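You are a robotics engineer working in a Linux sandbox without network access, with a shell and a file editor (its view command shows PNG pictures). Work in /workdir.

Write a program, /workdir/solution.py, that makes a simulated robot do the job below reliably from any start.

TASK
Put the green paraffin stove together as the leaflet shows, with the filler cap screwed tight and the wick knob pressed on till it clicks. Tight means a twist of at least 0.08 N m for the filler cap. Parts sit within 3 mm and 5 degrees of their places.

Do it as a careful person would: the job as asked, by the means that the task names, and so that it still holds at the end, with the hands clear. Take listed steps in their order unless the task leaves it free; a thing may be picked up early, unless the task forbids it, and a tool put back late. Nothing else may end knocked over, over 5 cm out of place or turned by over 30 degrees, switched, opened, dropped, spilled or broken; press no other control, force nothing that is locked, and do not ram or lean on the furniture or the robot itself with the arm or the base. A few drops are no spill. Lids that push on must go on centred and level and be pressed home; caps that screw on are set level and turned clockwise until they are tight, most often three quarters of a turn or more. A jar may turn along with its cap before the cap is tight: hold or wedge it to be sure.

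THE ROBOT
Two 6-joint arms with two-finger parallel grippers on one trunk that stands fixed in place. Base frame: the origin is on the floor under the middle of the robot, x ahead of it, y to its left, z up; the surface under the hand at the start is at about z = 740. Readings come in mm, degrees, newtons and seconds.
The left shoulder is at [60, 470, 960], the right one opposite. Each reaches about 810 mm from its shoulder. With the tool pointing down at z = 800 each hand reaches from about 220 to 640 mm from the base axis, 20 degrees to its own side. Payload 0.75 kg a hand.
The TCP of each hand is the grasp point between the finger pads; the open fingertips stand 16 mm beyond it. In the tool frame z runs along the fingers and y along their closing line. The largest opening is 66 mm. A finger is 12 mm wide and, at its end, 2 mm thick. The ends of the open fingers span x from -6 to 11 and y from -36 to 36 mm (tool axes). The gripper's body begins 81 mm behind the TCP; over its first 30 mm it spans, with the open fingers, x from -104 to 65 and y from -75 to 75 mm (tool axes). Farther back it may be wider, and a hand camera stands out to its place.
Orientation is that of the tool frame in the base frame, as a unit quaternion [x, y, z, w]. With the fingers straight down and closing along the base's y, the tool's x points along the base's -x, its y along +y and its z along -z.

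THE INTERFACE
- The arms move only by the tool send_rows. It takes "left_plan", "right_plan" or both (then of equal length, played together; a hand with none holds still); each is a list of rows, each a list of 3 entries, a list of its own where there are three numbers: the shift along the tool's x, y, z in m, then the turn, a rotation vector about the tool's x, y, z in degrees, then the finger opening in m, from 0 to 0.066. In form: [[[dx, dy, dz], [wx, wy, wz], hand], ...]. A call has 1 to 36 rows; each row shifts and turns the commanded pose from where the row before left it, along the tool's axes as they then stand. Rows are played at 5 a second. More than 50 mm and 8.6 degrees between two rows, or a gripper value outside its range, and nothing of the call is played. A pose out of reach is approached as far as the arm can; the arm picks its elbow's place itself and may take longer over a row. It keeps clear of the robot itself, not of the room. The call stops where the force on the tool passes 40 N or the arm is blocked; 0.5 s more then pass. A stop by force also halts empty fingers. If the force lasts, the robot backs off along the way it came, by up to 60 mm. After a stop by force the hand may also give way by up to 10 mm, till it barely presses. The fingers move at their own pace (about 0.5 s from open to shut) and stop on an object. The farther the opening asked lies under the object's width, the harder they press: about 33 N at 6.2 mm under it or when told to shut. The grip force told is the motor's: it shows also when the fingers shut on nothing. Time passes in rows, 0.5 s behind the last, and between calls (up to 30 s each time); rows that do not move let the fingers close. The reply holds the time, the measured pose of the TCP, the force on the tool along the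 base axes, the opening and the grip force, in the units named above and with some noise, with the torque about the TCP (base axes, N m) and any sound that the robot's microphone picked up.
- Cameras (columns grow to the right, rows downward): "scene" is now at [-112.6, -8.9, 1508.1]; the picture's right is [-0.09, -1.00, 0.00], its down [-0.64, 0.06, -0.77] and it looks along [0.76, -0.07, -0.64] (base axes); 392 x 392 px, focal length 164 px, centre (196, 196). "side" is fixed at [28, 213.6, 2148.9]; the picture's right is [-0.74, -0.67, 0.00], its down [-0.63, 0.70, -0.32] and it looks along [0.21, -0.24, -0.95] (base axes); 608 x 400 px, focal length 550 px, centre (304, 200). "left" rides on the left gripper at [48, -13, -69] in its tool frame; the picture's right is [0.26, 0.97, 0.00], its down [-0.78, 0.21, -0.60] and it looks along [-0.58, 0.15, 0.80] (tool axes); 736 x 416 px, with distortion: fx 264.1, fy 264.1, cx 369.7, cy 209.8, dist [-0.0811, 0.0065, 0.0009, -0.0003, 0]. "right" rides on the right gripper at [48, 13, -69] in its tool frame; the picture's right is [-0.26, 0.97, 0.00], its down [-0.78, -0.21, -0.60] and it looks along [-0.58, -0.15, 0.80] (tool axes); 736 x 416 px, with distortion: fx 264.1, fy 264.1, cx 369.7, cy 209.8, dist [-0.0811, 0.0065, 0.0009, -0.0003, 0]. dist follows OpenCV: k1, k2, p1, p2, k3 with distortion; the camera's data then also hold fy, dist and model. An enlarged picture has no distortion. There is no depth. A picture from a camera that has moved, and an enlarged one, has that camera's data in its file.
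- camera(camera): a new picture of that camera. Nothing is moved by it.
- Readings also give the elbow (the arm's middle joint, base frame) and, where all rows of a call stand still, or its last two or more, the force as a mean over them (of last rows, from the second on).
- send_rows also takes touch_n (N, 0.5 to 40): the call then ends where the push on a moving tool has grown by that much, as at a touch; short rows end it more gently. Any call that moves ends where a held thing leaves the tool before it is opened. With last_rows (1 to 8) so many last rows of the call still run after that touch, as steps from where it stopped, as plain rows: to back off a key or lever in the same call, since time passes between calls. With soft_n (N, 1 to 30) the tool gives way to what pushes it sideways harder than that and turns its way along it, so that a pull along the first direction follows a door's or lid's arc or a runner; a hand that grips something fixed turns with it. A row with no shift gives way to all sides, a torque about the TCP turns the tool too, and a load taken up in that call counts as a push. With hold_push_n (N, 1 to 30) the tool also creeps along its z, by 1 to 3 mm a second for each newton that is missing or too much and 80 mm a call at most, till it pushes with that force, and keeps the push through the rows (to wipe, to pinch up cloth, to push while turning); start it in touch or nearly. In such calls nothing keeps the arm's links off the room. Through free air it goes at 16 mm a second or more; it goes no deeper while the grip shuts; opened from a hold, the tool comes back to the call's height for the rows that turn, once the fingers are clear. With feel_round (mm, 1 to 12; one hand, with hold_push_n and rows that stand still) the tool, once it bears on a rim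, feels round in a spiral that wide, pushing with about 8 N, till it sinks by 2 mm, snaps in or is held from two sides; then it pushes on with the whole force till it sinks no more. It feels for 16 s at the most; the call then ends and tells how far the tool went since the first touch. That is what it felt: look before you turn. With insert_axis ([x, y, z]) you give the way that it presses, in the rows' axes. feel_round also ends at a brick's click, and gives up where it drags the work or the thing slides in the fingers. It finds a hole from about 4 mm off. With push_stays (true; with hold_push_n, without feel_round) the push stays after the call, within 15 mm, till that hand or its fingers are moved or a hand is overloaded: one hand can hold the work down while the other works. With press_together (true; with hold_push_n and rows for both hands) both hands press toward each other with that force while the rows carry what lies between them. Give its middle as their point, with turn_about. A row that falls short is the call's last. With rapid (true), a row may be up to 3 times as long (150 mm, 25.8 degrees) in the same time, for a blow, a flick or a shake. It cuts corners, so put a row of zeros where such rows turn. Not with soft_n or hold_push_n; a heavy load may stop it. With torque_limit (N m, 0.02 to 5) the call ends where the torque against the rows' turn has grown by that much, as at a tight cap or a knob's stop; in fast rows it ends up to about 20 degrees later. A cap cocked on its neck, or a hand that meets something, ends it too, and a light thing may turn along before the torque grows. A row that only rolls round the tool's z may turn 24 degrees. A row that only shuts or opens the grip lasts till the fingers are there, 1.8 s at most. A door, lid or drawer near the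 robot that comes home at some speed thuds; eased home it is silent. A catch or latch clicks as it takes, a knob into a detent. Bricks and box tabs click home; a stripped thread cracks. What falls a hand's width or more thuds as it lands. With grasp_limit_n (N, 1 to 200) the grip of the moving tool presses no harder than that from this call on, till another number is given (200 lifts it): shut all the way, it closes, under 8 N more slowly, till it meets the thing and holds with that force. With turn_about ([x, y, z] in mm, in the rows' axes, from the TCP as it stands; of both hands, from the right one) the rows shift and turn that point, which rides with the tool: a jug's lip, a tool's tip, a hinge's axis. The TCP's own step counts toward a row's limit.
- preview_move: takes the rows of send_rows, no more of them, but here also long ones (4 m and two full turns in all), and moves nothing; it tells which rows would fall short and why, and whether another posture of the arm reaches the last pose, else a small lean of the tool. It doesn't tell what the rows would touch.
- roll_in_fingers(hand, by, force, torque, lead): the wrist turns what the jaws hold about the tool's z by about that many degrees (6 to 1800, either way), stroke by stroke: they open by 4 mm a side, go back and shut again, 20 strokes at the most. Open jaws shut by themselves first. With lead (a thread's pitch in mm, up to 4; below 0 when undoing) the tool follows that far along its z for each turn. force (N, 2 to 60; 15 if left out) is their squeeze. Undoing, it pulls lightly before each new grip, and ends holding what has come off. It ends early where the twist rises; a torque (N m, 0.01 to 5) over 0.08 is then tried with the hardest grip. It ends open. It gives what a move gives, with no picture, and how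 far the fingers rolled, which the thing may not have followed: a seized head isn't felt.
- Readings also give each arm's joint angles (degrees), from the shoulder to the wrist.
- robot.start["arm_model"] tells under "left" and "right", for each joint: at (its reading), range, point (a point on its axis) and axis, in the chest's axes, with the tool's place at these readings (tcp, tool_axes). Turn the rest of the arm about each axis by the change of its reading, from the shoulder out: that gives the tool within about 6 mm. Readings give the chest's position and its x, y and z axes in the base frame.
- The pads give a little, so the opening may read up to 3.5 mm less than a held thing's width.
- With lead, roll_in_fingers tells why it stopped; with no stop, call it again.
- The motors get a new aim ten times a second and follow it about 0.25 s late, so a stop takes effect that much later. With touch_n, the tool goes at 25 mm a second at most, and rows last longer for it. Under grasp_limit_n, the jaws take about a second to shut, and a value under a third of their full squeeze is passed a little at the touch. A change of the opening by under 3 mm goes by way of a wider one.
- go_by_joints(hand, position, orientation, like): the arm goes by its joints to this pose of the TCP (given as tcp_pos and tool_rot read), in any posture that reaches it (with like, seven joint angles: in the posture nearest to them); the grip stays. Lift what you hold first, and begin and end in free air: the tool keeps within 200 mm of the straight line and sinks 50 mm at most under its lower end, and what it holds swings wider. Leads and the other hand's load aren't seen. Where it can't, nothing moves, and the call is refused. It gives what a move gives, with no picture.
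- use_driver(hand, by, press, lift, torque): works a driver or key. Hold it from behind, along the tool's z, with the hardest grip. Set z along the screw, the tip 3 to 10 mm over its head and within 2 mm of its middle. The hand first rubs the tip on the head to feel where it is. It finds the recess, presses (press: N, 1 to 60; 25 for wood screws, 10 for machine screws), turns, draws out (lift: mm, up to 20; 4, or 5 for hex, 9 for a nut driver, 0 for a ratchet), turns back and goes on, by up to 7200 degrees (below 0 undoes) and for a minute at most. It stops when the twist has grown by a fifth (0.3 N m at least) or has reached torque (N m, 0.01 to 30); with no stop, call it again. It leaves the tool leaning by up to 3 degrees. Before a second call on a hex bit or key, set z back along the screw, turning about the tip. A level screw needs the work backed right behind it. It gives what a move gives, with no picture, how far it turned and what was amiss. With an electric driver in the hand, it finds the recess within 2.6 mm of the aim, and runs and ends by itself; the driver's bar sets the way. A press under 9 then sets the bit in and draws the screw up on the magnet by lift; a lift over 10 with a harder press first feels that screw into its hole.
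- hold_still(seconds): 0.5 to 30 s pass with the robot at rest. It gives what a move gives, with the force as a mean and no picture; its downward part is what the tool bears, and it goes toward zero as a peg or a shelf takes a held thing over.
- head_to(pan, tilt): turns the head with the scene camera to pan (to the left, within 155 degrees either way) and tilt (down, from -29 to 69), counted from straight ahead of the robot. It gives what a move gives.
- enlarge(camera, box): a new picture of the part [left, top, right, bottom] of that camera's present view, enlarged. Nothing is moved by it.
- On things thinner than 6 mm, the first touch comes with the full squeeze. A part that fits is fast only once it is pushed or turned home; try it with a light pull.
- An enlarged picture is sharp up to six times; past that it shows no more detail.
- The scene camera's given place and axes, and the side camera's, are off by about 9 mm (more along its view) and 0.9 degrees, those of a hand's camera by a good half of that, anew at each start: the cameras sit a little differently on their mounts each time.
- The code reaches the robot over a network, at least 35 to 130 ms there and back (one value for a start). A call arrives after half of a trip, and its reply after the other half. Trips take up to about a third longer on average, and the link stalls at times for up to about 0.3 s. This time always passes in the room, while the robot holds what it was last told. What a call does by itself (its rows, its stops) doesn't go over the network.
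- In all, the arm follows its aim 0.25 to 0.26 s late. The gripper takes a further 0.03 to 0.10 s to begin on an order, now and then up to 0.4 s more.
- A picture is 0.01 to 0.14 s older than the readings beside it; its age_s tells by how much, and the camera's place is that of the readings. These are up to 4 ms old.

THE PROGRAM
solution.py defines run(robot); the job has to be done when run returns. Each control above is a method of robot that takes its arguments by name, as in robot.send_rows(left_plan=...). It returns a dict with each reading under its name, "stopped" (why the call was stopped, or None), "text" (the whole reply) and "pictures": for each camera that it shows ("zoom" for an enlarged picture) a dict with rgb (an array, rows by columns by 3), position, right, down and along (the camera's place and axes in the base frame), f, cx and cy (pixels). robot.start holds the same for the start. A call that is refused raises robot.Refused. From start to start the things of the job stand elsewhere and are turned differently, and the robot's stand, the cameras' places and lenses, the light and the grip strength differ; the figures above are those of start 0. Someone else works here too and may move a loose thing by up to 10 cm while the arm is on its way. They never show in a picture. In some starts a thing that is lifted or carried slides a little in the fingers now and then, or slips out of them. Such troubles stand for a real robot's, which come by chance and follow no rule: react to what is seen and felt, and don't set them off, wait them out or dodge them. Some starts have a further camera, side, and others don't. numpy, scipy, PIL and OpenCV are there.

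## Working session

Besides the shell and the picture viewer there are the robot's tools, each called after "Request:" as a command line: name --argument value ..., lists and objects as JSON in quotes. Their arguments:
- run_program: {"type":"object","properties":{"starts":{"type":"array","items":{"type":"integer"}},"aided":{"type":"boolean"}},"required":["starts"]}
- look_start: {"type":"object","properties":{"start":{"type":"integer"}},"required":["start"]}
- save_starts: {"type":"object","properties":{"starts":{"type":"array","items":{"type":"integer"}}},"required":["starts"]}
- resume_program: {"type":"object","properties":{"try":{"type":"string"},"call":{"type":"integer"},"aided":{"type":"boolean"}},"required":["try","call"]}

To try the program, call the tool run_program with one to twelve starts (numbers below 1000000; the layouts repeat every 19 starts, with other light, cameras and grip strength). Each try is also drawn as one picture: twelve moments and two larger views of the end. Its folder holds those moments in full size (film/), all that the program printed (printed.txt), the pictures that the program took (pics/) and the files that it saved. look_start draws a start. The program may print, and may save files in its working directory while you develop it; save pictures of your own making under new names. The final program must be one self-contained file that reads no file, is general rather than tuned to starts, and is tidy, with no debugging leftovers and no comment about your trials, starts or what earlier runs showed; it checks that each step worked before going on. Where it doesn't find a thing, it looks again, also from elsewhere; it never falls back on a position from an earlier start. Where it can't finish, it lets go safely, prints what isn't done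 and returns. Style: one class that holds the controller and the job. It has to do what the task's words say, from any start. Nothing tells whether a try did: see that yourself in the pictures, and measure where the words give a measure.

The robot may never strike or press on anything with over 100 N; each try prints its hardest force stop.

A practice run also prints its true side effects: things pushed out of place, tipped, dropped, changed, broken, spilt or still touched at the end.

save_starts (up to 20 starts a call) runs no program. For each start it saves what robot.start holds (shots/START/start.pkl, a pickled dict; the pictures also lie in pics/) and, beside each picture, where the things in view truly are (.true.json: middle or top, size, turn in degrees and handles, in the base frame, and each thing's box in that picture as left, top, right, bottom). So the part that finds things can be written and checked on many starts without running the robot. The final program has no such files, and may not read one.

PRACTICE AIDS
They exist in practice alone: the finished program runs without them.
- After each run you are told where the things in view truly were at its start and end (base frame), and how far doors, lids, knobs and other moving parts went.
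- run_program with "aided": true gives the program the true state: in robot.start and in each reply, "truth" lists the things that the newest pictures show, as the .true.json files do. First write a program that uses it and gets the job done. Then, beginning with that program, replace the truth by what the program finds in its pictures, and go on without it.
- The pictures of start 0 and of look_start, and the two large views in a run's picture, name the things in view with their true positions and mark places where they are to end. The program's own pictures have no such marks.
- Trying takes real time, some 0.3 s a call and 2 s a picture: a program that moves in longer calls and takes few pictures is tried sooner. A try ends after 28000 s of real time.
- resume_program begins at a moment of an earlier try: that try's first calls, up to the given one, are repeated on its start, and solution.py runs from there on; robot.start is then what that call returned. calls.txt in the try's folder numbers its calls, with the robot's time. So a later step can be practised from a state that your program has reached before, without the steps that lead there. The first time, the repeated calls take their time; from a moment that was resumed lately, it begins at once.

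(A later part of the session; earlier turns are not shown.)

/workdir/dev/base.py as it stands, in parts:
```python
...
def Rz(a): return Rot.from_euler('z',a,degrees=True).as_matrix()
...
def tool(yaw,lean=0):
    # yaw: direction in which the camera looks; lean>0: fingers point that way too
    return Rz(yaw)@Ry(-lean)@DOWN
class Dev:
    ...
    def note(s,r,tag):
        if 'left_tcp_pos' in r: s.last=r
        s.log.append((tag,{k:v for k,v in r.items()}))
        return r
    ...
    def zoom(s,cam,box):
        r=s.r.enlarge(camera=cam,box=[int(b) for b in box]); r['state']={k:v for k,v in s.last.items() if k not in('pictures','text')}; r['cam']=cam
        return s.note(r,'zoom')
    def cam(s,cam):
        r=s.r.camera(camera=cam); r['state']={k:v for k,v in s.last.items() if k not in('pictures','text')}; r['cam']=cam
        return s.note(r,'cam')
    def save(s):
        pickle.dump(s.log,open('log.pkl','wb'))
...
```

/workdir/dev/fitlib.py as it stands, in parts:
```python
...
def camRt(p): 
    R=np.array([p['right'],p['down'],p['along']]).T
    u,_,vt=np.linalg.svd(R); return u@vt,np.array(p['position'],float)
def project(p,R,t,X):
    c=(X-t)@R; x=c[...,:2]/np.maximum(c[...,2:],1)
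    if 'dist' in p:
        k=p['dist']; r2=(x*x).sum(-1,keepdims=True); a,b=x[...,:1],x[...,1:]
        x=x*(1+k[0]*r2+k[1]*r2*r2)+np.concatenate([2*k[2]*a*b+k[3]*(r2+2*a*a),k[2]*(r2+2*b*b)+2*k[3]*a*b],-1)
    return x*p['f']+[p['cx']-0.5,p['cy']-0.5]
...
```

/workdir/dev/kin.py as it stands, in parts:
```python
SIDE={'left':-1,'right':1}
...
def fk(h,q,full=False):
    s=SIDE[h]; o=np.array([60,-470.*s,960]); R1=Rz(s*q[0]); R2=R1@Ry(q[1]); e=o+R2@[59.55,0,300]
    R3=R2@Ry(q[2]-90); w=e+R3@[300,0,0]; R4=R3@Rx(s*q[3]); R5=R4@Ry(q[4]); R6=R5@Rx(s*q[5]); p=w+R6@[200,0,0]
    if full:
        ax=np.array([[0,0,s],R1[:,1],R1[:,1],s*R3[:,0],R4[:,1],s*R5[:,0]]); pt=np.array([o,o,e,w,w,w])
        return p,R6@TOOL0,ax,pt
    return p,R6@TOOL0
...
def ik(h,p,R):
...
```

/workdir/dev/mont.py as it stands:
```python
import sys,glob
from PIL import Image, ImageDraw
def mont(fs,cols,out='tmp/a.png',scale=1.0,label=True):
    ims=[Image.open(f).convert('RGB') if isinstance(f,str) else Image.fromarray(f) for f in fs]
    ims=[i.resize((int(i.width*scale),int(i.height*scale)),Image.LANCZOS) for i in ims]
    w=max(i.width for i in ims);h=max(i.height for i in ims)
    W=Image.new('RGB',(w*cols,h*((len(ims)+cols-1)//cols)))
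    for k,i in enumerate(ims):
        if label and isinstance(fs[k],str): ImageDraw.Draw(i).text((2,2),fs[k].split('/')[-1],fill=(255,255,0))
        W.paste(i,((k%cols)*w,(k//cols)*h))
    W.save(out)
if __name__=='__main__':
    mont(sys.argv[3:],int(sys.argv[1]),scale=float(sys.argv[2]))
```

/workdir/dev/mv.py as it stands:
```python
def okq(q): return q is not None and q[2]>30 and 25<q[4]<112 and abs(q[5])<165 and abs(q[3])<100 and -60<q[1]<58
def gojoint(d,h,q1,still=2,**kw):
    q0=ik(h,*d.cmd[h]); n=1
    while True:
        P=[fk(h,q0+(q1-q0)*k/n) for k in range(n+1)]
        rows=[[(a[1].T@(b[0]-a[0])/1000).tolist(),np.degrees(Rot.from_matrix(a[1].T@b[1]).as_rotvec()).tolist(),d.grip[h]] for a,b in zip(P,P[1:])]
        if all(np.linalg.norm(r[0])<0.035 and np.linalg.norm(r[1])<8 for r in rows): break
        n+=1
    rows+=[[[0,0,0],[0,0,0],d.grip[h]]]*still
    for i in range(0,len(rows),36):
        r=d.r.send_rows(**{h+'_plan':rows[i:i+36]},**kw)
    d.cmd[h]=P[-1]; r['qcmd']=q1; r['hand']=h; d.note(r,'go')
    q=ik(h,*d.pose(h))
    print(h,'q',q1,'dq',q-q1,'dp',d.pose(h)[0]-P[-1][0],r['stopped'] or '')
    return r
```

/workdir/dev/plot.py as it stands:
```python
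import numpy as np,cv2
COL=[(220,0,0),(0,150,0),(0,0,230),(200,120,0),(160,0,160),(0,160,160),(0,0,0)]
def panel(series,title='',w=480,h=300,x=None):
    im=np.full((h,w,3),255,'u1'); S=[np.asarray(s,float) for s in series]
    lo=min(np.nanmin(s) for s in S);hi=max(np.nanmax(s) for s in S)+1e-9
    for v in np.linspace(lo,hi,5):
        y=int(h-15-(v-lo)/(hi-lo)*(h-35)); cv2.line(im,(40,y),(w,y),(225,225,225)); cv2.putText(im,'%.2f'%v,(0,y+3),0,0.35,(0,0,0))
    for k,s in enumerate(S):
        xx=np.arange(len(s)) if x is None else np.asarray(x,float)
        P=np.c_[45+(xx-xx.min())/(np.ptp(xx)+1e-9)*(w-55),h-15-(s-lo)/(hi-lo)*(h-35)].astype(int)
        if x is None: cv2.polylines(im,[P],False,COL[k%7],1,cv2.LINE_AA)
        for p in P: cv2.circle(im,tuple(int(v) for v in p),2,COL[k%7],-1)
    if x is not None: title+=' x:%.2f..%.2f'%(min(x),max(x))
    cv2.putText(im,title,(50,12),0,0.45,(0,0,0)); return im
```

Request:
run_program --starts '[3]' --aided true

```text
start 3: the program ran to its end; ended at 187 s after 207 calls; force stops 0; side effects: none; picture: runs/006_start3/film.png
truly, at the start (base frame, mm): narrow burner sleeve middle [570.0, 147.0, 791.0], turned 177.0 degrees; wide burner sleeve middle [307.0, 249.0, 789.0], turned 1.0 degrees; flame spreader middle [429.0, -161.0, 764.0], turned 108.0 degrees; heat shield middle [567.0, -140.0, 791.0], turned 171.0 degrees; stove post middle [330.0, -245.0, 808.0], turned -90.0 degrees; stove post middle [385.0, -245.0, 808.0], turned -90.0 degrees; stove post middle [440.0, -245.0, 808.0], turned -90.0 degrees; pot support middle [509.0, 374.0, 763.0], turned -56.0 degrees; filler cap middle [360.0, -129.0, 759.0], turned 96.0 degrees; wick knob middle [521.0, -236.0, 761.0], turned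 94.0 degrees; stove tank middle [425.0, 70.0, 796.0], turned -90.0 degrees; stove work board middle [445.0, 70.0, 756.0], turned -90.0 degrees
truly, at the end (base frame, mm): narrow burner sleeve middle [570.0, 147.0, 791.0], turned 177.0 degrees; wide burner sleeve middle [307.0, 249.0, 789.0], turned 1.0 degrees; flame spreader middle [429.0, -161.0, 764.0], turned 108.0 degrees; heat shield middle [567.0, -140.0, 791.0], turned 171.0 degrees; stove post middle [330.0, -245.0, 808.0], turned -90.0 degrees; stove post middle [385.0, -245.0, 808.0], turned -90.0 degrees; stove post middle [440.0, -245.0, 808.0], turned -90.0 degrees; pot support middle [509.0, 374.0, 763.0], turned -56.0 degrees; filler cap middle [360.0, -129.0, 759.0], turned 96.0 degrees; wick knob middle [521.0, -236.0, 761.0], turned 94.0 degrees; stove tank middle [425.0, 70.0, 796.0], turned -90.0 degrees; stove work board middle [445.0, 70.0, 756.0], turned -90.0 degrees; stove leaflet middle [773.0, 36.0, 873.0], turned -90.0 degrees
right q [ 20.56 -19.39 111.82   0.    87.56  20.56] dq [-0.59  0.63  0.03  0.3  -0.16 -0.49] dp [ 1.9 -1.  -3. ] 
left q [49.64 37.85 63.75 -0.   78.4  -0.36] dq [ 0.39 -0.91  0.9   0.11 -0.3   0.31] dp [-4.4 -0.9  3.7] 
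left q [45.77 40.3  64.59 -0.54 45.11  1.04] dq [ 0.04 -0.06 -0.32 -0.    0.39 -0.02] dp [-0.1 -0.5  2.2]
```

```bash
cd /workdir; cat > tmp/t.py <<'EOF'
import sys; sys.path.insert(0,'dev')
from plot import *; from mont import mont; import pickle
o=pickle.load(open('runs/006_start3/out.pkl','rb')); ims=[]
for half in(o[:102],o[102:]):
    cmd=np.array([np.eye(10)[a[0]][:3]*a[1] for a in half]); P=np.array([a[2] for a in half]); Q=np.array([a[3] for a in half]); F=np.array([a[4] for a in half])
    ims+=[panel([cmd[:,2],P[:,2]],'z',600),panel([cmd[:,0],P[:,0],cmd[:,1],P[:,1]],'rad,tan',600),panel(Q.T,'dq',600),panel(F.T,'F',600)]
mont(ims,2)
EOF
python3 tmp/t.py
```

```text
(no output)
```

View /workdir/tmp/a.png

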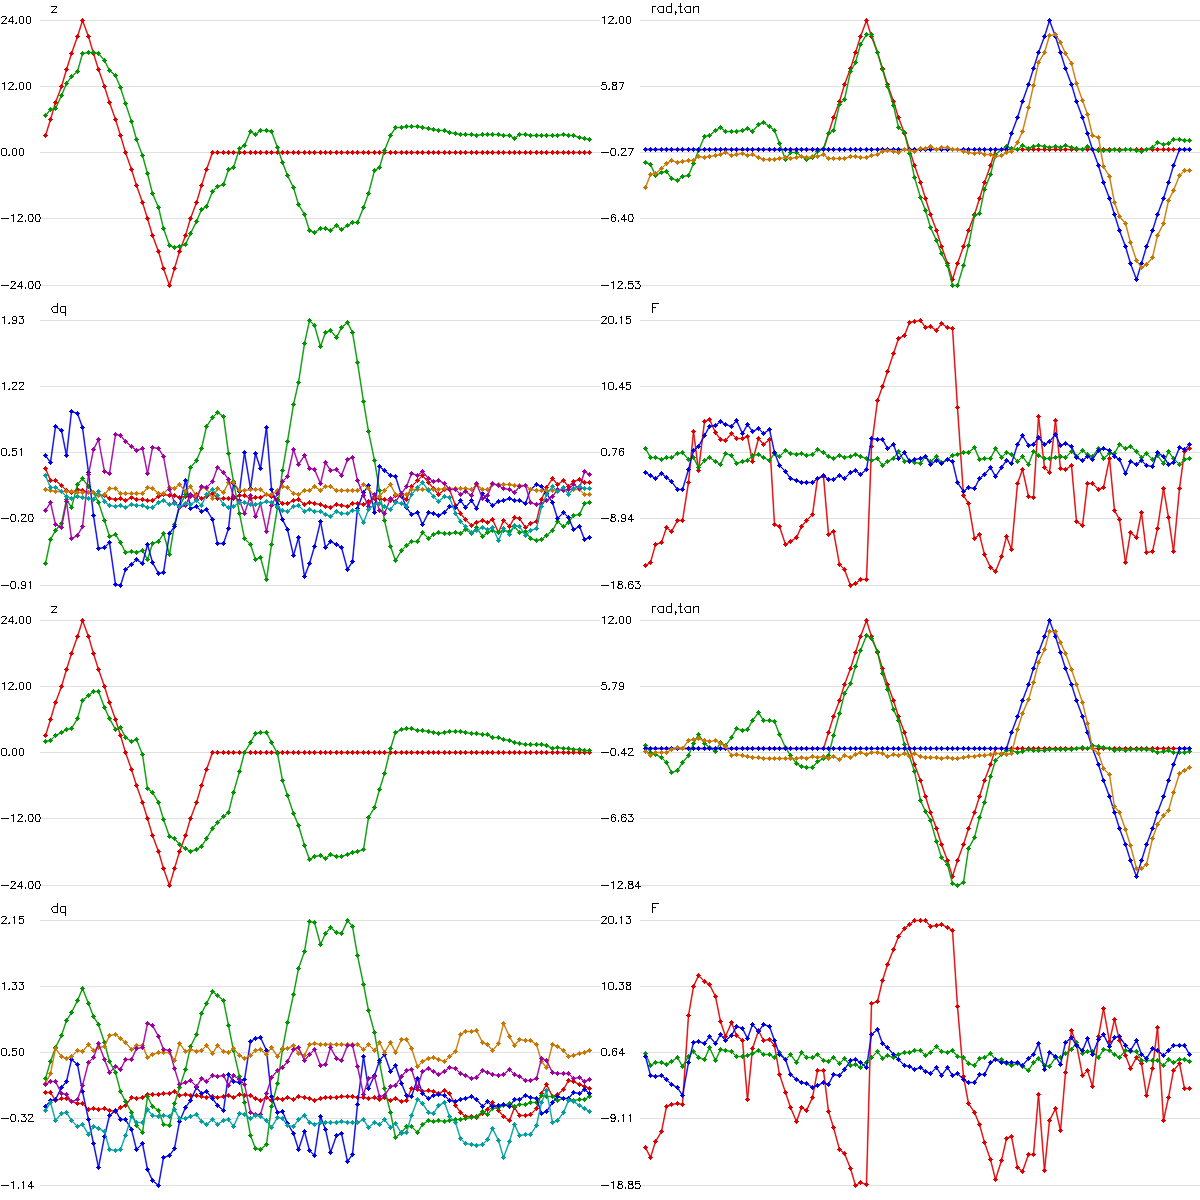

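```bash
cd /workdir; cat > dev/tankfit.py <<'EOF'
from fitlib import *
S=72.7/72.73
# x,y,z,r,n,kind  kind: +1 greener outside, -1 greener inside, 2 darker inside, 0 any
TANK=[(0,0,832.9,25.8,50,0),(0,0,832.9,22.65,50,0),(0,0,826,45,70,0),(0,0,817.7,52.65,90,1),(0,0,805.6,105,120,-1),
(-82.45,1.28,825.7,11.6,24,1),(-82.45,1.28,825.7,9.2,24,2),(42,-72.7,817.7,8.2,20,1)]
for a in(0,120,240): TANK+=[(72.7*np.cos(np.radians(a)),72.7*np.sin(np.radians(a)),840,7.37,20,2),(72.7*np.cos(np.radians(a)),72.7*np.sin(np.radians(a)),840,10.6,16,0)]
def model(T=TANK):
    P=[];D=[];K=[];I=[]
    for i,(x,y,z,r,n,k) in enumerate(T):
        a=np.arange(n)*2*np.pi/n; e=np.c_[np.cos(a),np.sin(a),0*a]; P.append([x,y,z]+r*e); D.append(e); K+=[k]*n; I+=[i]*n
    return np.concatenate(P),np.concatenate(D),np.array(K),np.array(I)
MP,MD,MK,MI=model()
def feats(rgb):
    im=cv2.GaussianBlur(rgb.astype('f4'),(0,0),0.8); s=im.sum(2)+40
    return im,(im[...,1]-im[...,0])/s,np.log(s)
def normals(p,R,t,P,D):
    u=project(p,R,t,P); tg=project(p,R,t,P+np.cross([0,0,1],D)*0.1)-u; n=np.c_[tg[:,1],-tg[:,0]]; n/=np.linalg.norm(n,axis=1,keepdims=True)+1e-12
    n*=np.sign(((project(p,R,t,P+D*0.1)-u)*n).sum(1))[:,None]
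    return u,n
def search(F,u,n,K,L):
    im,gr,lu=F; step=0.5; s=np.arange(-L-1.5,L+1.51,step); tg=np.c_[-n[:,1],n[:,0]]
    A=np.dstack([im,gr]); v=0
    for o in(-1.5,0,1.5):
        P=((u+o*tg)[:,None]+s[None,:,None]*n[:,None]).astype('f4')
        v=v+cv2.remap(A,P[...,0],P[...,1],cv2.INTER_LINEAR,borderMode=cv2.BORDER_REPLICATE)/3
    d=v[:,4:]-v[:,:-4]; s=s[2:-2]; mag=np.linalg.norm(d[...,:3],axis=2); K=K[:,None]
    sc=np.where(K==0,mag,np.where(K==2,d[...,:3].sum(2)/1.73,np.minimum(mag*1.5,K*d[...,3]*600)))
    peak=(mag[:,1:-1]>=mag[:,:-2])&(mag[:,1:-1]>mag[:,2:])
    w=np.maximum(sc[:,1:-1],0)*peak
    i=np.argmax(np.sqrt(w)*np.exp(-0.5*(s[1:-1]/L)**2),1); r=np.arange(len(u))
    a,b,c=mag[r,i],mag[r,i+1],mag[r,i+2]
    off=s[i+1]+step*np.clip(0.5*(a-c)/np.minimum(a-2*b+c,-1e-6),-1,1)
    h,ww=gr.shape; ok=(u[:,0]>2)&(u[:,0]<ww-3)&(u[:,1]>2)&(u[:,1]<h-3)
    return off,w[r,i]*ok
def coarse(p,F,R,t,C):
    g=np.clip((F[1]-0.02)/0.03,-1,1); best=None; k=4
    g=cv2.resize(g,None,fx=1/k,fy=1/k,interpolation=cv2.INTER_AREA); m=20
    g=cv2.copyMakeBorder(g,m,m,m,m,cv2.BORDER_CONSTANT,value=0)
    a=np.arange(40)*np.pi/20; e=np.c_[np.cos(a),np.sin(a),0*a]
    T=np.zeros((g.shape[0]-2*m,g.shape[1]-2*m),'f4')
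    def poly(x,y,z,r): return (project(p,R,t,C+[x,y,z]+r*e)/k*16).astype(int)
    cv2.fillConvexPoly(T,poly(0,0,805,116),-0.3,8,4); cv2.fillConvexPoly(T,cv2.convexHull(np.r_[poly(0,0,805,105),poly(0,0,760,105)]),0.5,8,4)
    cv2.fillConvexPoly(T,poly(0,0,817,52),-1,8,4); cv2.fillConvexPoly(T,poly(-82,0,825,11),-1,8,4)
    sc=cv2.matchTemplate(g,T,cv2.TM_CCORR); y,x=np.unravel_index(np.argmax(sc),sc.shape)
    u=project(p,R,t,C+[0,0,817.]); c=np.array([p['cx'],p['cy']])
    a=np.r_[(u-c)/p['f'],1]; b=np.r_[(u+[(x-m)*k,(y-m)*k]-c)/p['f'],1]
    return R@Rot.align_vectors([a],[b])[0].as_matrix(),t
def refine(p,F,R,t,C,Ls=(14,10,7,5,3,2,2)):
    P=MP+C; piv=C+[0,0,820.]
    def mv(d):
        Q=Rot.from_rotvec(d[:3]).as_matrix(); return Q@R,Q@(t-piv)+piv+d[3:]
    for L in Ls:
        u,n=normals(p,R,t,P,MD); off,w=search(F,u,n,MK,L)
        m=(w>8)&((MK!=0)|(L<6))
        J=np.stack([((project(p,*mv(e),P)-u)*n).sum(1)/e.sum() for e in np.diag([1e-4]*3+[.01]*3)],1)[m]
        r=off[m]; d=np.zeros(6)
        for sg in(L/2,L/3,L/4,L/5,L/5):
            W=1/(1+((r-J@d)/max(sg,0.35))**2)**2
            H=J.T@(J*W[:,None])+np.diag([100]*3+[.01]*3); d=np.linalg.solve(H,J.T@(W*r))
        R,t=mv(d)
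    good=np.zeros(len(P),bool); good[m]=abs(r-J@d)<0.7
    return R,t,good,H
EOF
cat dev/base.py dev/kin.py - > dev/cal1.py <<'EOF'
import sys; sys.path.insert(0,'dev')
from tankfit import *
from mont import mont
out={}
for run,C in(('005_start0',(425,-30)),('005_start1',(425,20)),('005_start12',(475,20))):
    C=np.array(C+(0.,)); L=pickle.load(open(f'runs/{run}/log.pkl','rb')); rec=[]; prev=None
    for t_,r in L:
        if t_=='go': lastgo=r
        if t_!='zoom': continue
        p=r['pictures']['zoom']; F=feats(p['rgb']); R0,t0=camRt(p)
        R,t=coarse(p,F,R0,t0,C); R,t,good,H=refine(p,F,R,t,C); R,t,good,H=refine(p,F,R,t,C,(7,5,3,2,2))
        rec.append(dict(h=r['cam'],state=r['state'],R0=R0,t0=t0,R=R,t=t,n=good.sum(),H=H,C=C,qcmd=lastgo['qcmd'],pic=p,per=np.bincount(MI,good)))
    print(run,[int(x['n']) for x in rec]); out[run]=rec
pickle.dump(out,open('tmp/cal1.pkl','wb'))
ims=[]
for x in sorted(sum(out.values(),[]),key=lambda x:x['n'])[:18:2]:
    im=x['pic']['rgb'].copy()
    for u in project(x['pic'],x['R'],x['t'],MP+x['C']): cv2.circle(im,tuple(int(v*16) for v in u),12,(255,0,255),-1,cv2.LINE_AA,4)
    ims.append(im)
mont(ims,3,scale=0.7)
EOF
time python3 dev/cal1.py
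```

```text
005_start0 [373, 395, 398, 401, 395, 402, 410, 360, 376, 400, 387, 389, 383, 422, 405, 400, 295, 299, 342, 431, 384, 385, 408, 402, 389, 383, 336, 353, 386, 393, 396, 411, 307, 386, 393, 380, 403, 379, 400, 410, 401, 395, 384, 401, 408, 377, 389, 398]
005_start1 [367, 365, 389, 389, 433, 424, 355, 396, 383, 376, 365, 358, 374, 421, 417, 439, 448, 448, 400, 410, 418, 390, 339, 344, 386, 389, 399, 382, 397, 402, 323, 410, 360, 378, 362, 362, 351, 383, 401, 374, 417, 406, 416, 416, 412, 364, 389, 405]
005_start12 [383, 368, 392, 390, 367, 361, 370, 349, 374, 384, 370, 347, 410, 385, 415, 393, 279, 288, 347, 413, 382, 377, 393, 388, 339, 380, 402, 307, 363, 364, 406, 386, 391, 366, 386, 389, 368, 378, 396, 349, 360, 369, 367, 371, 368, 397, 361, 367]
real	0m8.566s
user	0m8.133s
sys	0m0.530s
```

View /workdir/tmp/a.png

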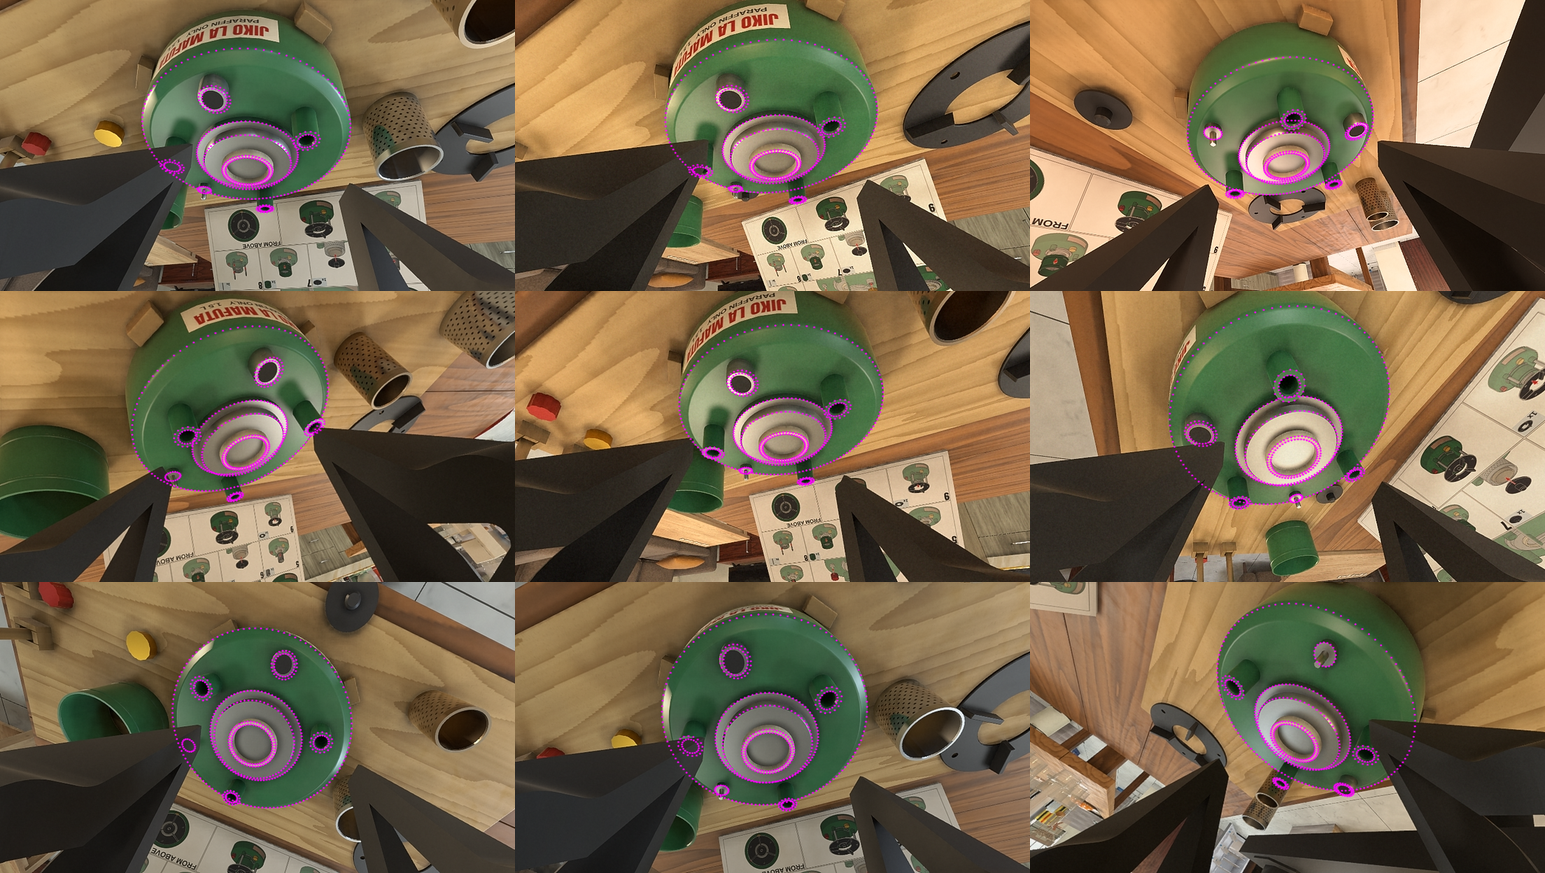

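```bash
cd /workdir; cat dev/base.py dev/kin.py - > dev/cal2.py <<'EOF'
from scipy.optimize import least_squares
out=pickle.load(open('tmp/cal1.pkl','rb'))
def logR(R): return np.degrees(Rot.from_matrix(R).as_rotvec())
def expR(w): return Rot.from_rotvec(np.radians(w)).as_matrix()
M={}
for h in SIDE:
    X=[x for r in out.values() for x in r if x['h']==h]
    A=[];B=[]
    for x in X:
        s=x['state']; p=np.array(s[h+'_tcp_pos']); R=Rot.from_quat(s[h+'_tool_rot']).as_matrix(); A.append(R.T@x['R0']); B.append(R.T@(x['t0']-p))
    M[h]=(Rot.from_matrix(A).mean().as_matrix(),np.mean(B,0)); print(h,np.round(M[h][0].T,5).tolist(),np.round(M[h][1],2),np.std(B,0))
    for x in X:
        R=x['R0']@M[h][0].T; x['q']=ik(h,np.array(x['state'][h+'_tcp_pos']),R)
def grav(h,q):
    p,R,ax,pt=fk(h,q,True); o,e,w=pt[0],pt[2],pt[3]
    ms=[(0.8,(o+e)/2,1),(0.6,(e+w)/2,2),(0.9,w+R[:,2]*90,5)]
    return np.array([sum(m*np.cross((c-pt[j])/1000,[0,0,-9.81])@ax[j] for m,c,k in ms if k>=j) for j in range(6)])
def run(terms,show=False):
  for name,rec in out.items():
    for h in SIDE:
        X=[x for x in rec if x['h']==h]
        def res(v):
            o=[]
            for x in X:
                q=x['q']; dq=v[:6].copy()
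                if 'g' in terms: dq+=v[12:18]*grav(h,q)
                if 'b' in terms: dq+=v[18:24]*np.tanh((x['qcmd']-q-np.median([y['qcmd']-y['q'] for y in X],0))/0.3) if 0 else v[18:24]*x['sg']
                if 's' in terms: dq+=v[24:30]*np.radians(q-Q0)
                p,R=fk(h,q+dq)
                if 'w' in terms: R=expR(v[34:37])@R; p=p+v[37:40]
                Rc=R@M[h][0]@expR(v[6:9]); t=p+R@(M[h][1]+v[9:12])
                piv=x['C']+[0,0,820]; sc=1+(v[30]/100 if 'k' in terms else 0)
                Q=x['R']@Rc.T
                o.append(np.r_[logR(Q)*4,(x['t']-piv)*sc-Q@(t-piv)-(v[31:34] if 't' in terms else 0)])
            return np.r_[np.ravel(o),0.01*v]
        Q0=np.mean([x['q'] for x in X],0)
        for x in X: x['sg']=x['qcmd']-x['q']
        m=np.mean([x['sg'] for x in X],0)
        for x in X: x['sg']=x['sg']-m
        s=least_squares(res,np.zeros(40),loss='soft_l1'); r=s.fun[:-40].reshape(-1,6); v=s.x
        print(name[4:],h[0],'rot',r[:,:3].std(0)/4,'pos',r[:,3:].std(0),'|dq',v[:6],'cam',v[6:12],*([ 'g',v[12:18]] if 'g' in terms else []),*(['b',v[18:24]] if 'b' in terms else []),*(['s',v[24:30]] if 's' in terms else []),*(['k',v[30:31]] if 'k' in terms else []),*(['t',v[31:34]] if 't' in terms else []))
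if __name__=='__main__':
    for t in('','gk','gkt','gkb'): print('==',t); run(t)
EOF
time python3 dev/cal2.py | sed 's/  */ /g'
```

```text
left [[0.25566, 0.96677, 0.00036], [-0.7757, 0.20535, -0.59676], [-0.577, 0.15228, 0.80242]] [ 47.78 -12.66 -68.79] [0.25 0.29 0.19]
right [[-0.2566, 0.96652, -0.00024], [-0.7757, -0.20609, -0.59651], [-0.57658, -0.15288, 0.80261]] [ 47.77 12.65 -69.47] [0.19 0.2 0.17]
== 
start0 l rot [0.06 0.1 0.06] pos [0.26 0.6 0.52] |dq [-0.04 0.25 -0.02 -0.65 0.31 0.22] cam [-0.67 -0.92 1.86 0.7 -2.89 -0.89]
start0 r rot [0.11 0.26 0.05] pos [0.41 0.5 0.51] |dq [-1.97 0.3 -0.42 3.74 2.09 -3.52] cam [ 0.22 0.39 -0.51 -0.08 -3.52 4.41]
start1 l rot [0.18 0.22 0.09] pos [0.33 0.44 0.33] |dq [ 1.66 0.44 -0.01 -3.74 -1.34 -1.33] cam [-0.23 0.97 -0.78 6.24 1.42 -7.09]
start1 r rot [0.08 0.08 0.15] pos [0.49 1.14 0.87] |dq [-0.12 -0.93 0.9 1.5 -1.63 1.17] cam [ 0.39 0.36 0.39 0.76 1.62 -6.32]
start12 l rot [0.07 0.09 0.05] pos [0.3 0.33 0.44] |dq [-0.88 0.53 -0.95 1.39 1.91 3.71] cam [-0.14 0.11 0.19 0.92 -4.85 -1.78]
start12 r rot [0.08 0.06 0.07] pos [0.35 0.4 0.72] |dq [ 0.31 -0.63 1.19 -0.12 -1.95 -1.43] cam [ 0.28 1.59 -1.52 4.19 1.98 -5.08]
== gk
start0 l rot [0.04 0.1 0.05] pos [0.26 0.54 0.4 ] |dq [-0.03 1.08 1.28 -0.67 0.27 0.21] cam [-0.68 -0.91 1.81 -0.07 -2.64 -0.1 ] g [ 0. -0.09 -0.36 -0.39 -0.1 -0. ] k [-0.78]
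start0 r rot [0.19 0.14 0.07] pos [0.18 0.35 0.27] |dq [-1.94 0.82 0.01 3.7 2.03 -3.53] cam [ 0.16 0.39 -0.48 -1. -3.75 5.52] g [ 0. -0.03 -0.16 -0.67 0.12 0. ] k [-1.26]
start1 l rot [0.15 0.22 0.09] pos [0.36 0.33 0.42] |dq [ 1.69 0.72 1.82 -3.78 -1.35 -1.37] cam [-0.22 1. -0.86 5.84 1.56 -6.16] g [-0. -0.04 -0.52 -0.03 0.46 -0. ] k [-0.36]
start1 r rot [0.19 0.1 0.11] pos [0.34 0.81 0.35] |dq [-0.14 -1.97 0.83 1.57 -1.49 1.26] cam [ 0.39 0.39 0.31 0.71 1.75 -4.86] g [ 0. 0.11 0.05 0.72 -0.33 0. ] k [-0.02]
start12 l rot [0.1 0.07 0.04] pos [0.23 0.24 0.28] |dq [-0.88 0.86 -0.91 1.38 1.87 3.73] cam [-0.14 0.09 0.19 0.29 -4.65 -0.7 ] g [-0. -0.03 -0.03 -0.27 0.13 0. ] k [-0.75]
start12 r rot [0.1 0.08 0.06] pos [0.29 0.34 0.33] |dq [ 0.32 -1.28 1.27 -0.13 -1.91 -1.43] cam [ 0.29 1.6 -1.5 2.87 1.61 -1.27] g [-0. 0.07 0.01 0.17 -0.18 0. ] k [-1.28]
== gkt
start0 l rot [0.06 0.11 0.03] pos [0.27 0.31 0.32] |dq [-0.39 -0.33 1.54 -0.62 0.24 -0.07] cam [-0.7 -0.94 1.89 0.09 -2.5 0.05] g [-0. -0. -0.22 -0.21 -0.34 0. ] k [-0.95] t [-1.24 -4.71 -2.48]
start0 r rot [0.06 0.07 0.06] pos [0.15 0.25 0.32] |dq [-1.28 0.33 0.37 3.7 1.88 -3.1 ] cam [ 0.27 0.35 -0.3 -1.55 -3.56 6.69] g [-0. -0.01 -0.17 -0.38 0.22 -0. ] k [-1.24] t [ 5.34 -3.92 0.53]
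start1 l rot [0.06 0.12 0.04] pos [0.3 0.26 0.26] |dq [ 0.52 -0.29 1.39 -3.68 -1.46 -2.37] cam [-0.16 0.91 -0.7 5.67 2.65 -5.08] g [-0. 0.02 -0.27 0.29 0.13 0. ] k [-0.48] t [-8.63 -7.66 -2.06]
start1 r rot [0.1 0.09 0.05] pos [0.29 0.28 0.34] |dq [-0.09 -0.23 -0.32 1.47 -1.14 1.31] cam [ 0.39 0.39 0.44 0.58 1.58 -8.04] g [ 0. 0.01 -0.07 -0.1 -0.07 0. ] k [-0.2] t [-2.74 -3.14 -3.12]
start12 l rot [0.07 0.05 0.03] pos [0.15 0.1 0.21] |dq [-0.54 0.28 -0.24 1.32 1.79 4. ] cam [-0.16 0.1 0.12 0.16 -4.88 0.54] g [-0. -0.01 -0.06 -0.06 0.03 -0. ] k [-0.95] t [3.66 0.8 0.22]
start12 r rot [0.08 0.06 0.02] pos [0.17 0.2 0.29] |dq [ 0.08 -0.2 0.71 -0.1 -1.78 -1.55] cam [ 0.25 1.65 -1.59 3.09 1.63 -2.57] g [ 0. 0.01 -0.09 -0.18 0.09 -0. ] k [-1.22] t [-3.72 -0.48 -0.46]
== gkb
start0 l rot [0.05 0.1 0.05] pos [0.24 0.48 0.38] |dq [-0.02 1.05 1.49 -0.69 0.24 0.25] cam [-0.66 -0.93 1.82 0.06 -2.72 -0.38] g [ 0. -0.09 -0.42 -0.4 0.04 0. ] b [-0.06 -0. 0.1 -0.01 0.13 -0.02] k [-0.65]
start0 r rot [0.18 0.13 0.06] pos [0.18 0.37 0.26] |dq [-1.95 0.8 0.04 3.71 2.03 -3.55] cam [ 0.17 0.39 -0.48 -1.03 -3.75 5.58] g [-0. -0.03 -0.17 -0.65 0.15 0. ] b [-0.02 0. 0. -0.02 0.11 -0. ] k [-1.29]
start1 l rot [0.15 0.21 0.1 ] pos [0.33 0.27 0.4 ] |dq [ 1.72 0.59 0.85 -3.82 -1.31 -1.32] cam [-0.23 0.98 -0.86 5.75 1.7 -5.77] g [ 0. -0.02 -0.25 -0.11 0.29 0. ] b [-0.09 0.03 0.17 0.12 0.12 -0.03] k [-0.5]
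start1 r rot [0.19 0.1 0.12] pos [0.3 0.75 0.37] |dq [-0.15 -1.93 0.77 1.59 -1.47 1.27] cam [ 0.38 0.41 0.29 0.64 1.76 -4.62] g [-0. 0.1 0.08 0.77 -0.41 -0. ] b [ 0.14 0.01 0.01 0.22 -0.01 0.2 ] k [-0.05]
start12 l rot [0.09 0.07 0.03] pos [0.19 0.29 0.25] |dq [-0.89 0.88 -0.83 1.4 1.86 3.74] cam [-0.14 0.07 0.21 0.39 -4.69 -0.99] g [-0. -0.03 -0.05 -0.26 0.1 -0. ] b [-0.07 -0.01 -0.01 -0.17 -0.07 -0.04] k [-0.67]
start12 r rot [0.1 0.09 0.06] pos [0.26 0.34 0.34] |dq [ 0.33 -1.28 1.07 -0.15 -1.88 -1.43] cam [ 0.29 1.59 -1.48 2.88 1.62 -1.17] g [ 0. 0.07 0.07 0.19 -0.3 0. ] b [ 0.02 -0. 0.02 -0.03 -0.07 -0.02] k [-1.29]
real	1m45.361s
user	2m11.962s
sys	0m0.108s
```

```bash
cd /workdir; cat dev/base.py dev/kin.py dev/mv.py - > solution.py <<'EOF'
def run(robot):
    d=Dev(robot); h='left'
    gojoint(d,'right',ik('right',np.array([300,-380.,1050]),tool(0)))
    S=robot.start['pictures']['side']; a=np.array(S['along']); c=np.array(S['position'])
    p=np.array([620,330,1050.]); v=(p-c)/np.linalg.norm(p-c)
    z=np.array([1,-0.25,0]); z=z-v*(z@v); z/=np.linalg.norm(z)
    def u_of(P):
        q=P-c; return np.array([q@S['right'],q@S['down']])/(q@a)*S['f']+[S['cx'],S['cy']]
    for roll,g in[(0,0.066),(0,0.0),(90,0.066),(-90,0.03)]:
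        R=np.c_[v,np.cross(z,v),z]@Rz(roll); d.grip[h]=g
        gojoint(d,h,ik(h,p,R),still=4); u=u_of(p-90*z)
        d.zoom('side',[u[0]-110,u[1]-72,u[0]+110,u[1]+72])
    gojoint(d,h,ik(h,np.array([380,70,950.]),tool(0)))
    for g in(0.066,0.045,0.025,0.0):
        d.grip[h]=g; gojoint(d,h,ik(h,np.array([380,70,950.]),tool(0)),still=5)
        d.cam(h); d.zoom(h,[260,90,520,237]); print(d.last['left_gripper_width'])
    d.save()
EOF
```

```text
(no output)
```

Request:
run_program --starts '[3]' --aided true

```text
start 3: the program crashed; ended at 11 s after 4 calls; force stops 0; side effects: none; picture: runs/007_start3/film.png
truly, at the start (base frame, mm): narrow burner sleeve middle [570.0, 147.0, 791.0], turned 177.0 degrees; wide burner sleeve middle [307.0, 249.0, 789.0], turned 1.0 degrees; flame spreader middle [429.0, -161.0, 764.0], turned 108.0 degrees; heat shield middle [567.0, -140.0, 791.0], turned 171.0 degrees; stove post middle [330.0, -245.0, 808.0], turned -90.0 degrees; stove post middle [385.0, -245.0, 808.0], turned -90.0 degrees; stove post middle [440.0, -245.0, 808.0], turned -90.0 degrees; pot support middle [509.0, 374.0, 763.0], turned -56.0 degrees; filler cap middle [360.0, -129.0, 759.0], turned 96.0 degrees; wick knob middle [521.0, -236.0, 761.0], turned 94.0 degrees; stove tank middle [425.0, 70.0, 796.0], turned -90.0 degrees; stove work board middle [445.0, 70.0, 756.0], turned -90.0 degrees
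truly, at the end (base frame, mm): narrow burner sleeve middle [570.0, 147.0, 791.0], turned 177.0 degrees; wide burner sleeve middle [307.0, 249.0, 789.0], turned 1.0 degrees; flame spreader middle [429.0, -161.0, 764.0], turned 108.0 degrees; heat shield middle [567.0, -140.0, 791.0], turned 171.0 degrees; stove post middle [330.0, -245.0, 808.0], turned -90.0 degrees; stove post middle [385.0, -245.0, 808.0], turned -90.0 degrees; stove post middle [440.0, -245.0, 808.0], turned -90.0 degrees; pot support middle [509.0, 374.0, 763.0], turned -56.0 degrees; filler cap middle [360.0, -129.0, 759.0], turned 96.0 degrees; wick knob middle [521.0, -236.0, 761.0], turned 94.0 degrees; stove leaflet middle [773.0, 36.0, 873.0], turned -90.0 degrees; stove tank middle [425.0, 70.0, 796.0], turned -90.0 degrees
right q [ 20.56 -19.39 111.82   0.    87.56  20.56] dq [-0.59  0.63  0.03  0.3  -0.16 -0.49] dp [ 1.9 -1.  -3. ] 
left q [  8.23  33.85 105.46 162.83  81.74 166.73] dq [ 0.47 -0.05 -0.38  0.82  0.35  0.13] dp [-0.1 -2.1  4.4] 
Traceback (most recent call last):
  File "solution.py", line 109, in run
    d.zoom('side',[u[0]-110,u[1]-72,u[0]+110,u[1]+72])
    ~~~~~~^^^^^^^^^^^^^^^^^^^^^^^^^^^^^^^^^^^^^^^^^^^^
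  File "solution.py", line 41, in zoom
    r=s.r.enlarge(camera=cam,box=[int(b) for b in box]); r['state']={k:v for k,v in s.last.items() if k not in('pictures','text')}; r['cam']=cam
Refused: -51 is not a number from 0 to 608
```

```bash
cd /workdir; cat dev/base.py dev/kin.py - > tmp/t.py <<'EOF'
import sys; sys.path.insert(0,'dev')
from fitlib import *; from mont import mont
L=pickle.load(open('runs/007_start3/log.pkl','rb')); Z=[r for t,r in L if t=='zoom']; ims=[]
for r,ax in zip(Z[:4],(1,1,0,0)):
    p=r['pictures']['zoom']; s=r['state']; o=np.array(s['left_tcp_pos']); R=Rot.from_quat(s['left_tool_rot']).as_matrix()
    a,b=np.meshgrid(np.arange(-230,40,1/3),np.arange(-125,125,1/3)); X=o+a[...,None]*R[:,2]+b[...,None]*R[:,ax]
    u=project(p,*camRt(p),X).astype('f4'); im=cv2.remap(p['rgb'],u[...,0],u[...,1],cv2.INTER_CUBIC); im=(255*(im/255)**0.6).astype('u1')
    for z in range(-220,40,20): cv2.line(im,((z+230)*3,0),((z+230)*3,750),(0,255,255),1); cv2.putText(im,str(z),((z+230)*3,12),0,0.4,(255,0,0))
    for y in range(-120,121,20): cv2.line(im,(0,(y+125)*3),(810,(y+125)*3),(0,255,255),1); cv2.putText(im,'xy'[ax]+str(y),(0,(y+125)*3),0,0.4,(255,0,0))
    ims.append(im)
mont(ims,2)
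mont([r['pictures']['zoom']['rgb'] for r in Z[4:]],2,out='tmp/b.png')
EOF
python3 tmp/t.py
```

```text
Traceback (most recent call last):
  File "/workdir/tmp/t.py", line 85, in <module>
    L=pickle.load(open('runs/007_start3/log.pkl','rb')); Z=[r for t,r in L if t=='zoom']; ims=[]
                  ~~~~^^^^^^^^^^^^^^^^^^^^^^^^^^^^^^^^
FileNotFoundError: [Errno 2] No such file or directory: 'runs/007_start3/log.pkl'
```

View /workdir/tmp/a.png

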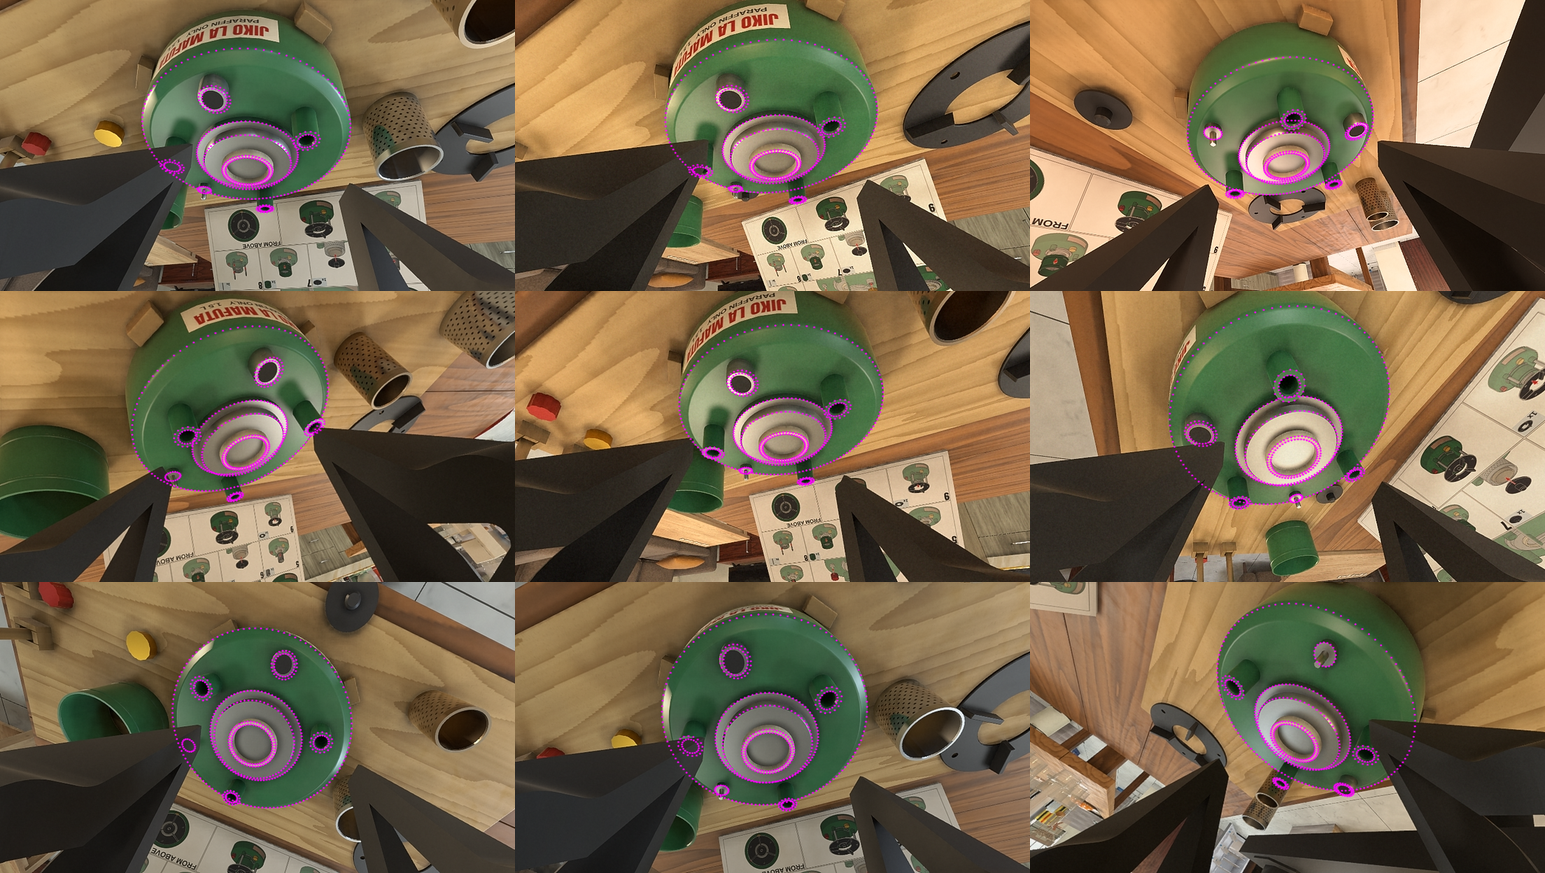

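View /workdir/tmp/b.png

```text
The path /workdir/tmp/b.png does not exist. Please provide a valid path.
```

```bash
cd /workdir; sed -i 's/p=np.array(\[620,330,1050.\])/p=np.array([400,-50,1050.])/; s/z=np.array(\[1,-0.25,0\])/z=np.array([0.1,-1,0])/' solution.py; cat dev/base.py dev/kin.py - > tmp/u.py <<'EOF'
c=np.array([31.4,160.7,1796.9]); p=np.array([400,-50,1050.]); v=(p-c)/np.linalg.norm(p-c)
z=np.array([0.1,-1,0]); z=z-v*(z@v); z/=np.linalg.norm(z)
for roll in(0,90,-90): print(ik('left',p,np.c_[v,np.cross(z,v),z]@Rz(roll)))
EOF
python3 tmp/u.py
```

```text
[  43.47   36.54   87.43  128.8    67.01 -163.78]
[ 43.47  36.54  87.43 128.8   67.01 106.22]
[ 43.47  36.54  87.43 128.8   67.01 -73.78]
```

Request:
run_program --starts '[3]' --aided true

```text
start 3: the program ran to its end; ended at 40 s after 23 calls; force stops 0; side effects: none; picture: runs/008_start3/film.png
truly, at the start (base frame, mm): narrow burner sleeve middle [570.0, 147.0, 791.0], turned 177.0 degrees; wide burner sleeve middle [307.0, 249.0, 789.0], turned 1.0 degrees; flame spreader middle [429.0, -161.0, 764.0], turned 108.0 degrees; heat shield middle [567.0, -140.0, 791.0], turned 171.0 degrees; stove post middle [330.0, -245.0, 808.0], turned -90.0 degrees; stove post middle [385.0, -245.0, 808.0], turned -90.0 degrees; stove post middle [440.0, -245.0, 808.0], turned -90.0 degrees; pot support middle [509.0, 374.0, 763.0], turned -56.0 degrees; filler cap middle [360.0, -129.0, 759.0], turned 96.0 degrees; wick knob middle [521.0, -236.0, 761.0], turned 94.0 degrees; stove tank middle [425.0, 70.0, 796.0], turned -90.0 degrees; stove work board middle [445.0, 70.0, 756.0], turned -90.0 degrees
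truly, at the end (base frame, mm): narrow burner sleeve middle [570.0, 147.0, 791.0], turned 177.0 degrees; wide burner sleeve middle [307.0, 249.0, 789.0], turned 1.0 degrees; flame spreader middle [429.0, -161.0, 764.0], turned 108.0 degrees; heat shield middle [567.0, -140.0, 791.0], turned 171.0 degrees; stove post middle [330.0, -245.0, 808.0], turned -90.0 degrees; stove post middle [385.0, -245.0, 808.0], turned -90.0 degrees; stove post middle [440.0, -245.0, 808.0], turned -90.0 degrees; pot support middle [509.0, 374.0, 763.0], turned -56.0 degrees; filler cap middle [360.0, -129.0, 759.0], turned 96.0 degrees; wick knob middle [521.0, -236.0, 761.0], turned 94.0 degrees; stove tank middle [425.0, 70.0, 796.0], turned -90.0 degrees; stove work board middle [445.0, 70.0, 756.0], turned -90.0 degrees; stove leaflet middle [773.0, 36.0, 873.0], turned -90.0 degrees
right q [ 20.56 -19.39 111.82   0.    87.56  20.56] dq [-0.59  0.63  0.03  0.3  -0.16 -0.49] dp [ 1.9 -1.  -3. ] 
left q [  43.47   36.54   87.43  128.8    67.01 -163.78] dq [-0.01 -0.51 -0.63 -0.49 -0.01  0.84] dp [-0.8 -0.5  8.5] 
left q [  43.47   36.54   87.43  128.8    67.01 -163.78] dq [-0.06 -0.44 -0.38 -0.37 -0.07  0.32] dp [-0.1  0.1  6.2] 
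left q [ 43.47  36.54  87.43 128.8   67.01 106.22] dq [-0.01 -0.22 -0.26 -0.28 -0.02  0.02] dp [-0.4 -0.2  3.4] 
left q [ 43.47  36.54  87.43 128.8   67.01 -73.78] dq [-0.01 -0.18 -0.15 -0.14 -0.1   0.45] dp [-0.  -0.1  2.4] 
left q [51.34 33.08 62.44 -0.   84.48 51.34] dq [-0.16  1.68  0.14  0.26 -0.13 -0.3 ] dp [  0.    0.8 -15.7] 
left q [51.34 33.08 62.44 -0.   84.48 51.34] dq [-0.13  1.61  0.01  0.17 -0.02 -0.26] dp [  0.1   0.7 -14.5] 
65.8
left q [51.34 33.08 62.44 -0.   84.48 51.34] dq [-0.14  1.52  0.01  0.16 -0.07 -0.38] dp [  0.4   0.6 -13.6] 
44.9
left q [51.34 33.08 62.44 -0.   84.48 51.34] dq [-0.11  1.42  0.04  0.07 -0.08 -0.35] dp [  0.4   0.7 -12.9] 
24.9
left q [51.34 33.08 62.44 -0.   84.48 51.34] dq [-0.07  1.39 -0.01 -0.02 -0.07 -0.3 ] dp [  0.5   0.5 -12.4] 
0.0
```

```bash
cd /workdir; sed -i 's/007_start3/008_start3/' tmp/t.py; python3 tmp/t.py
```

```text
(no output)
```

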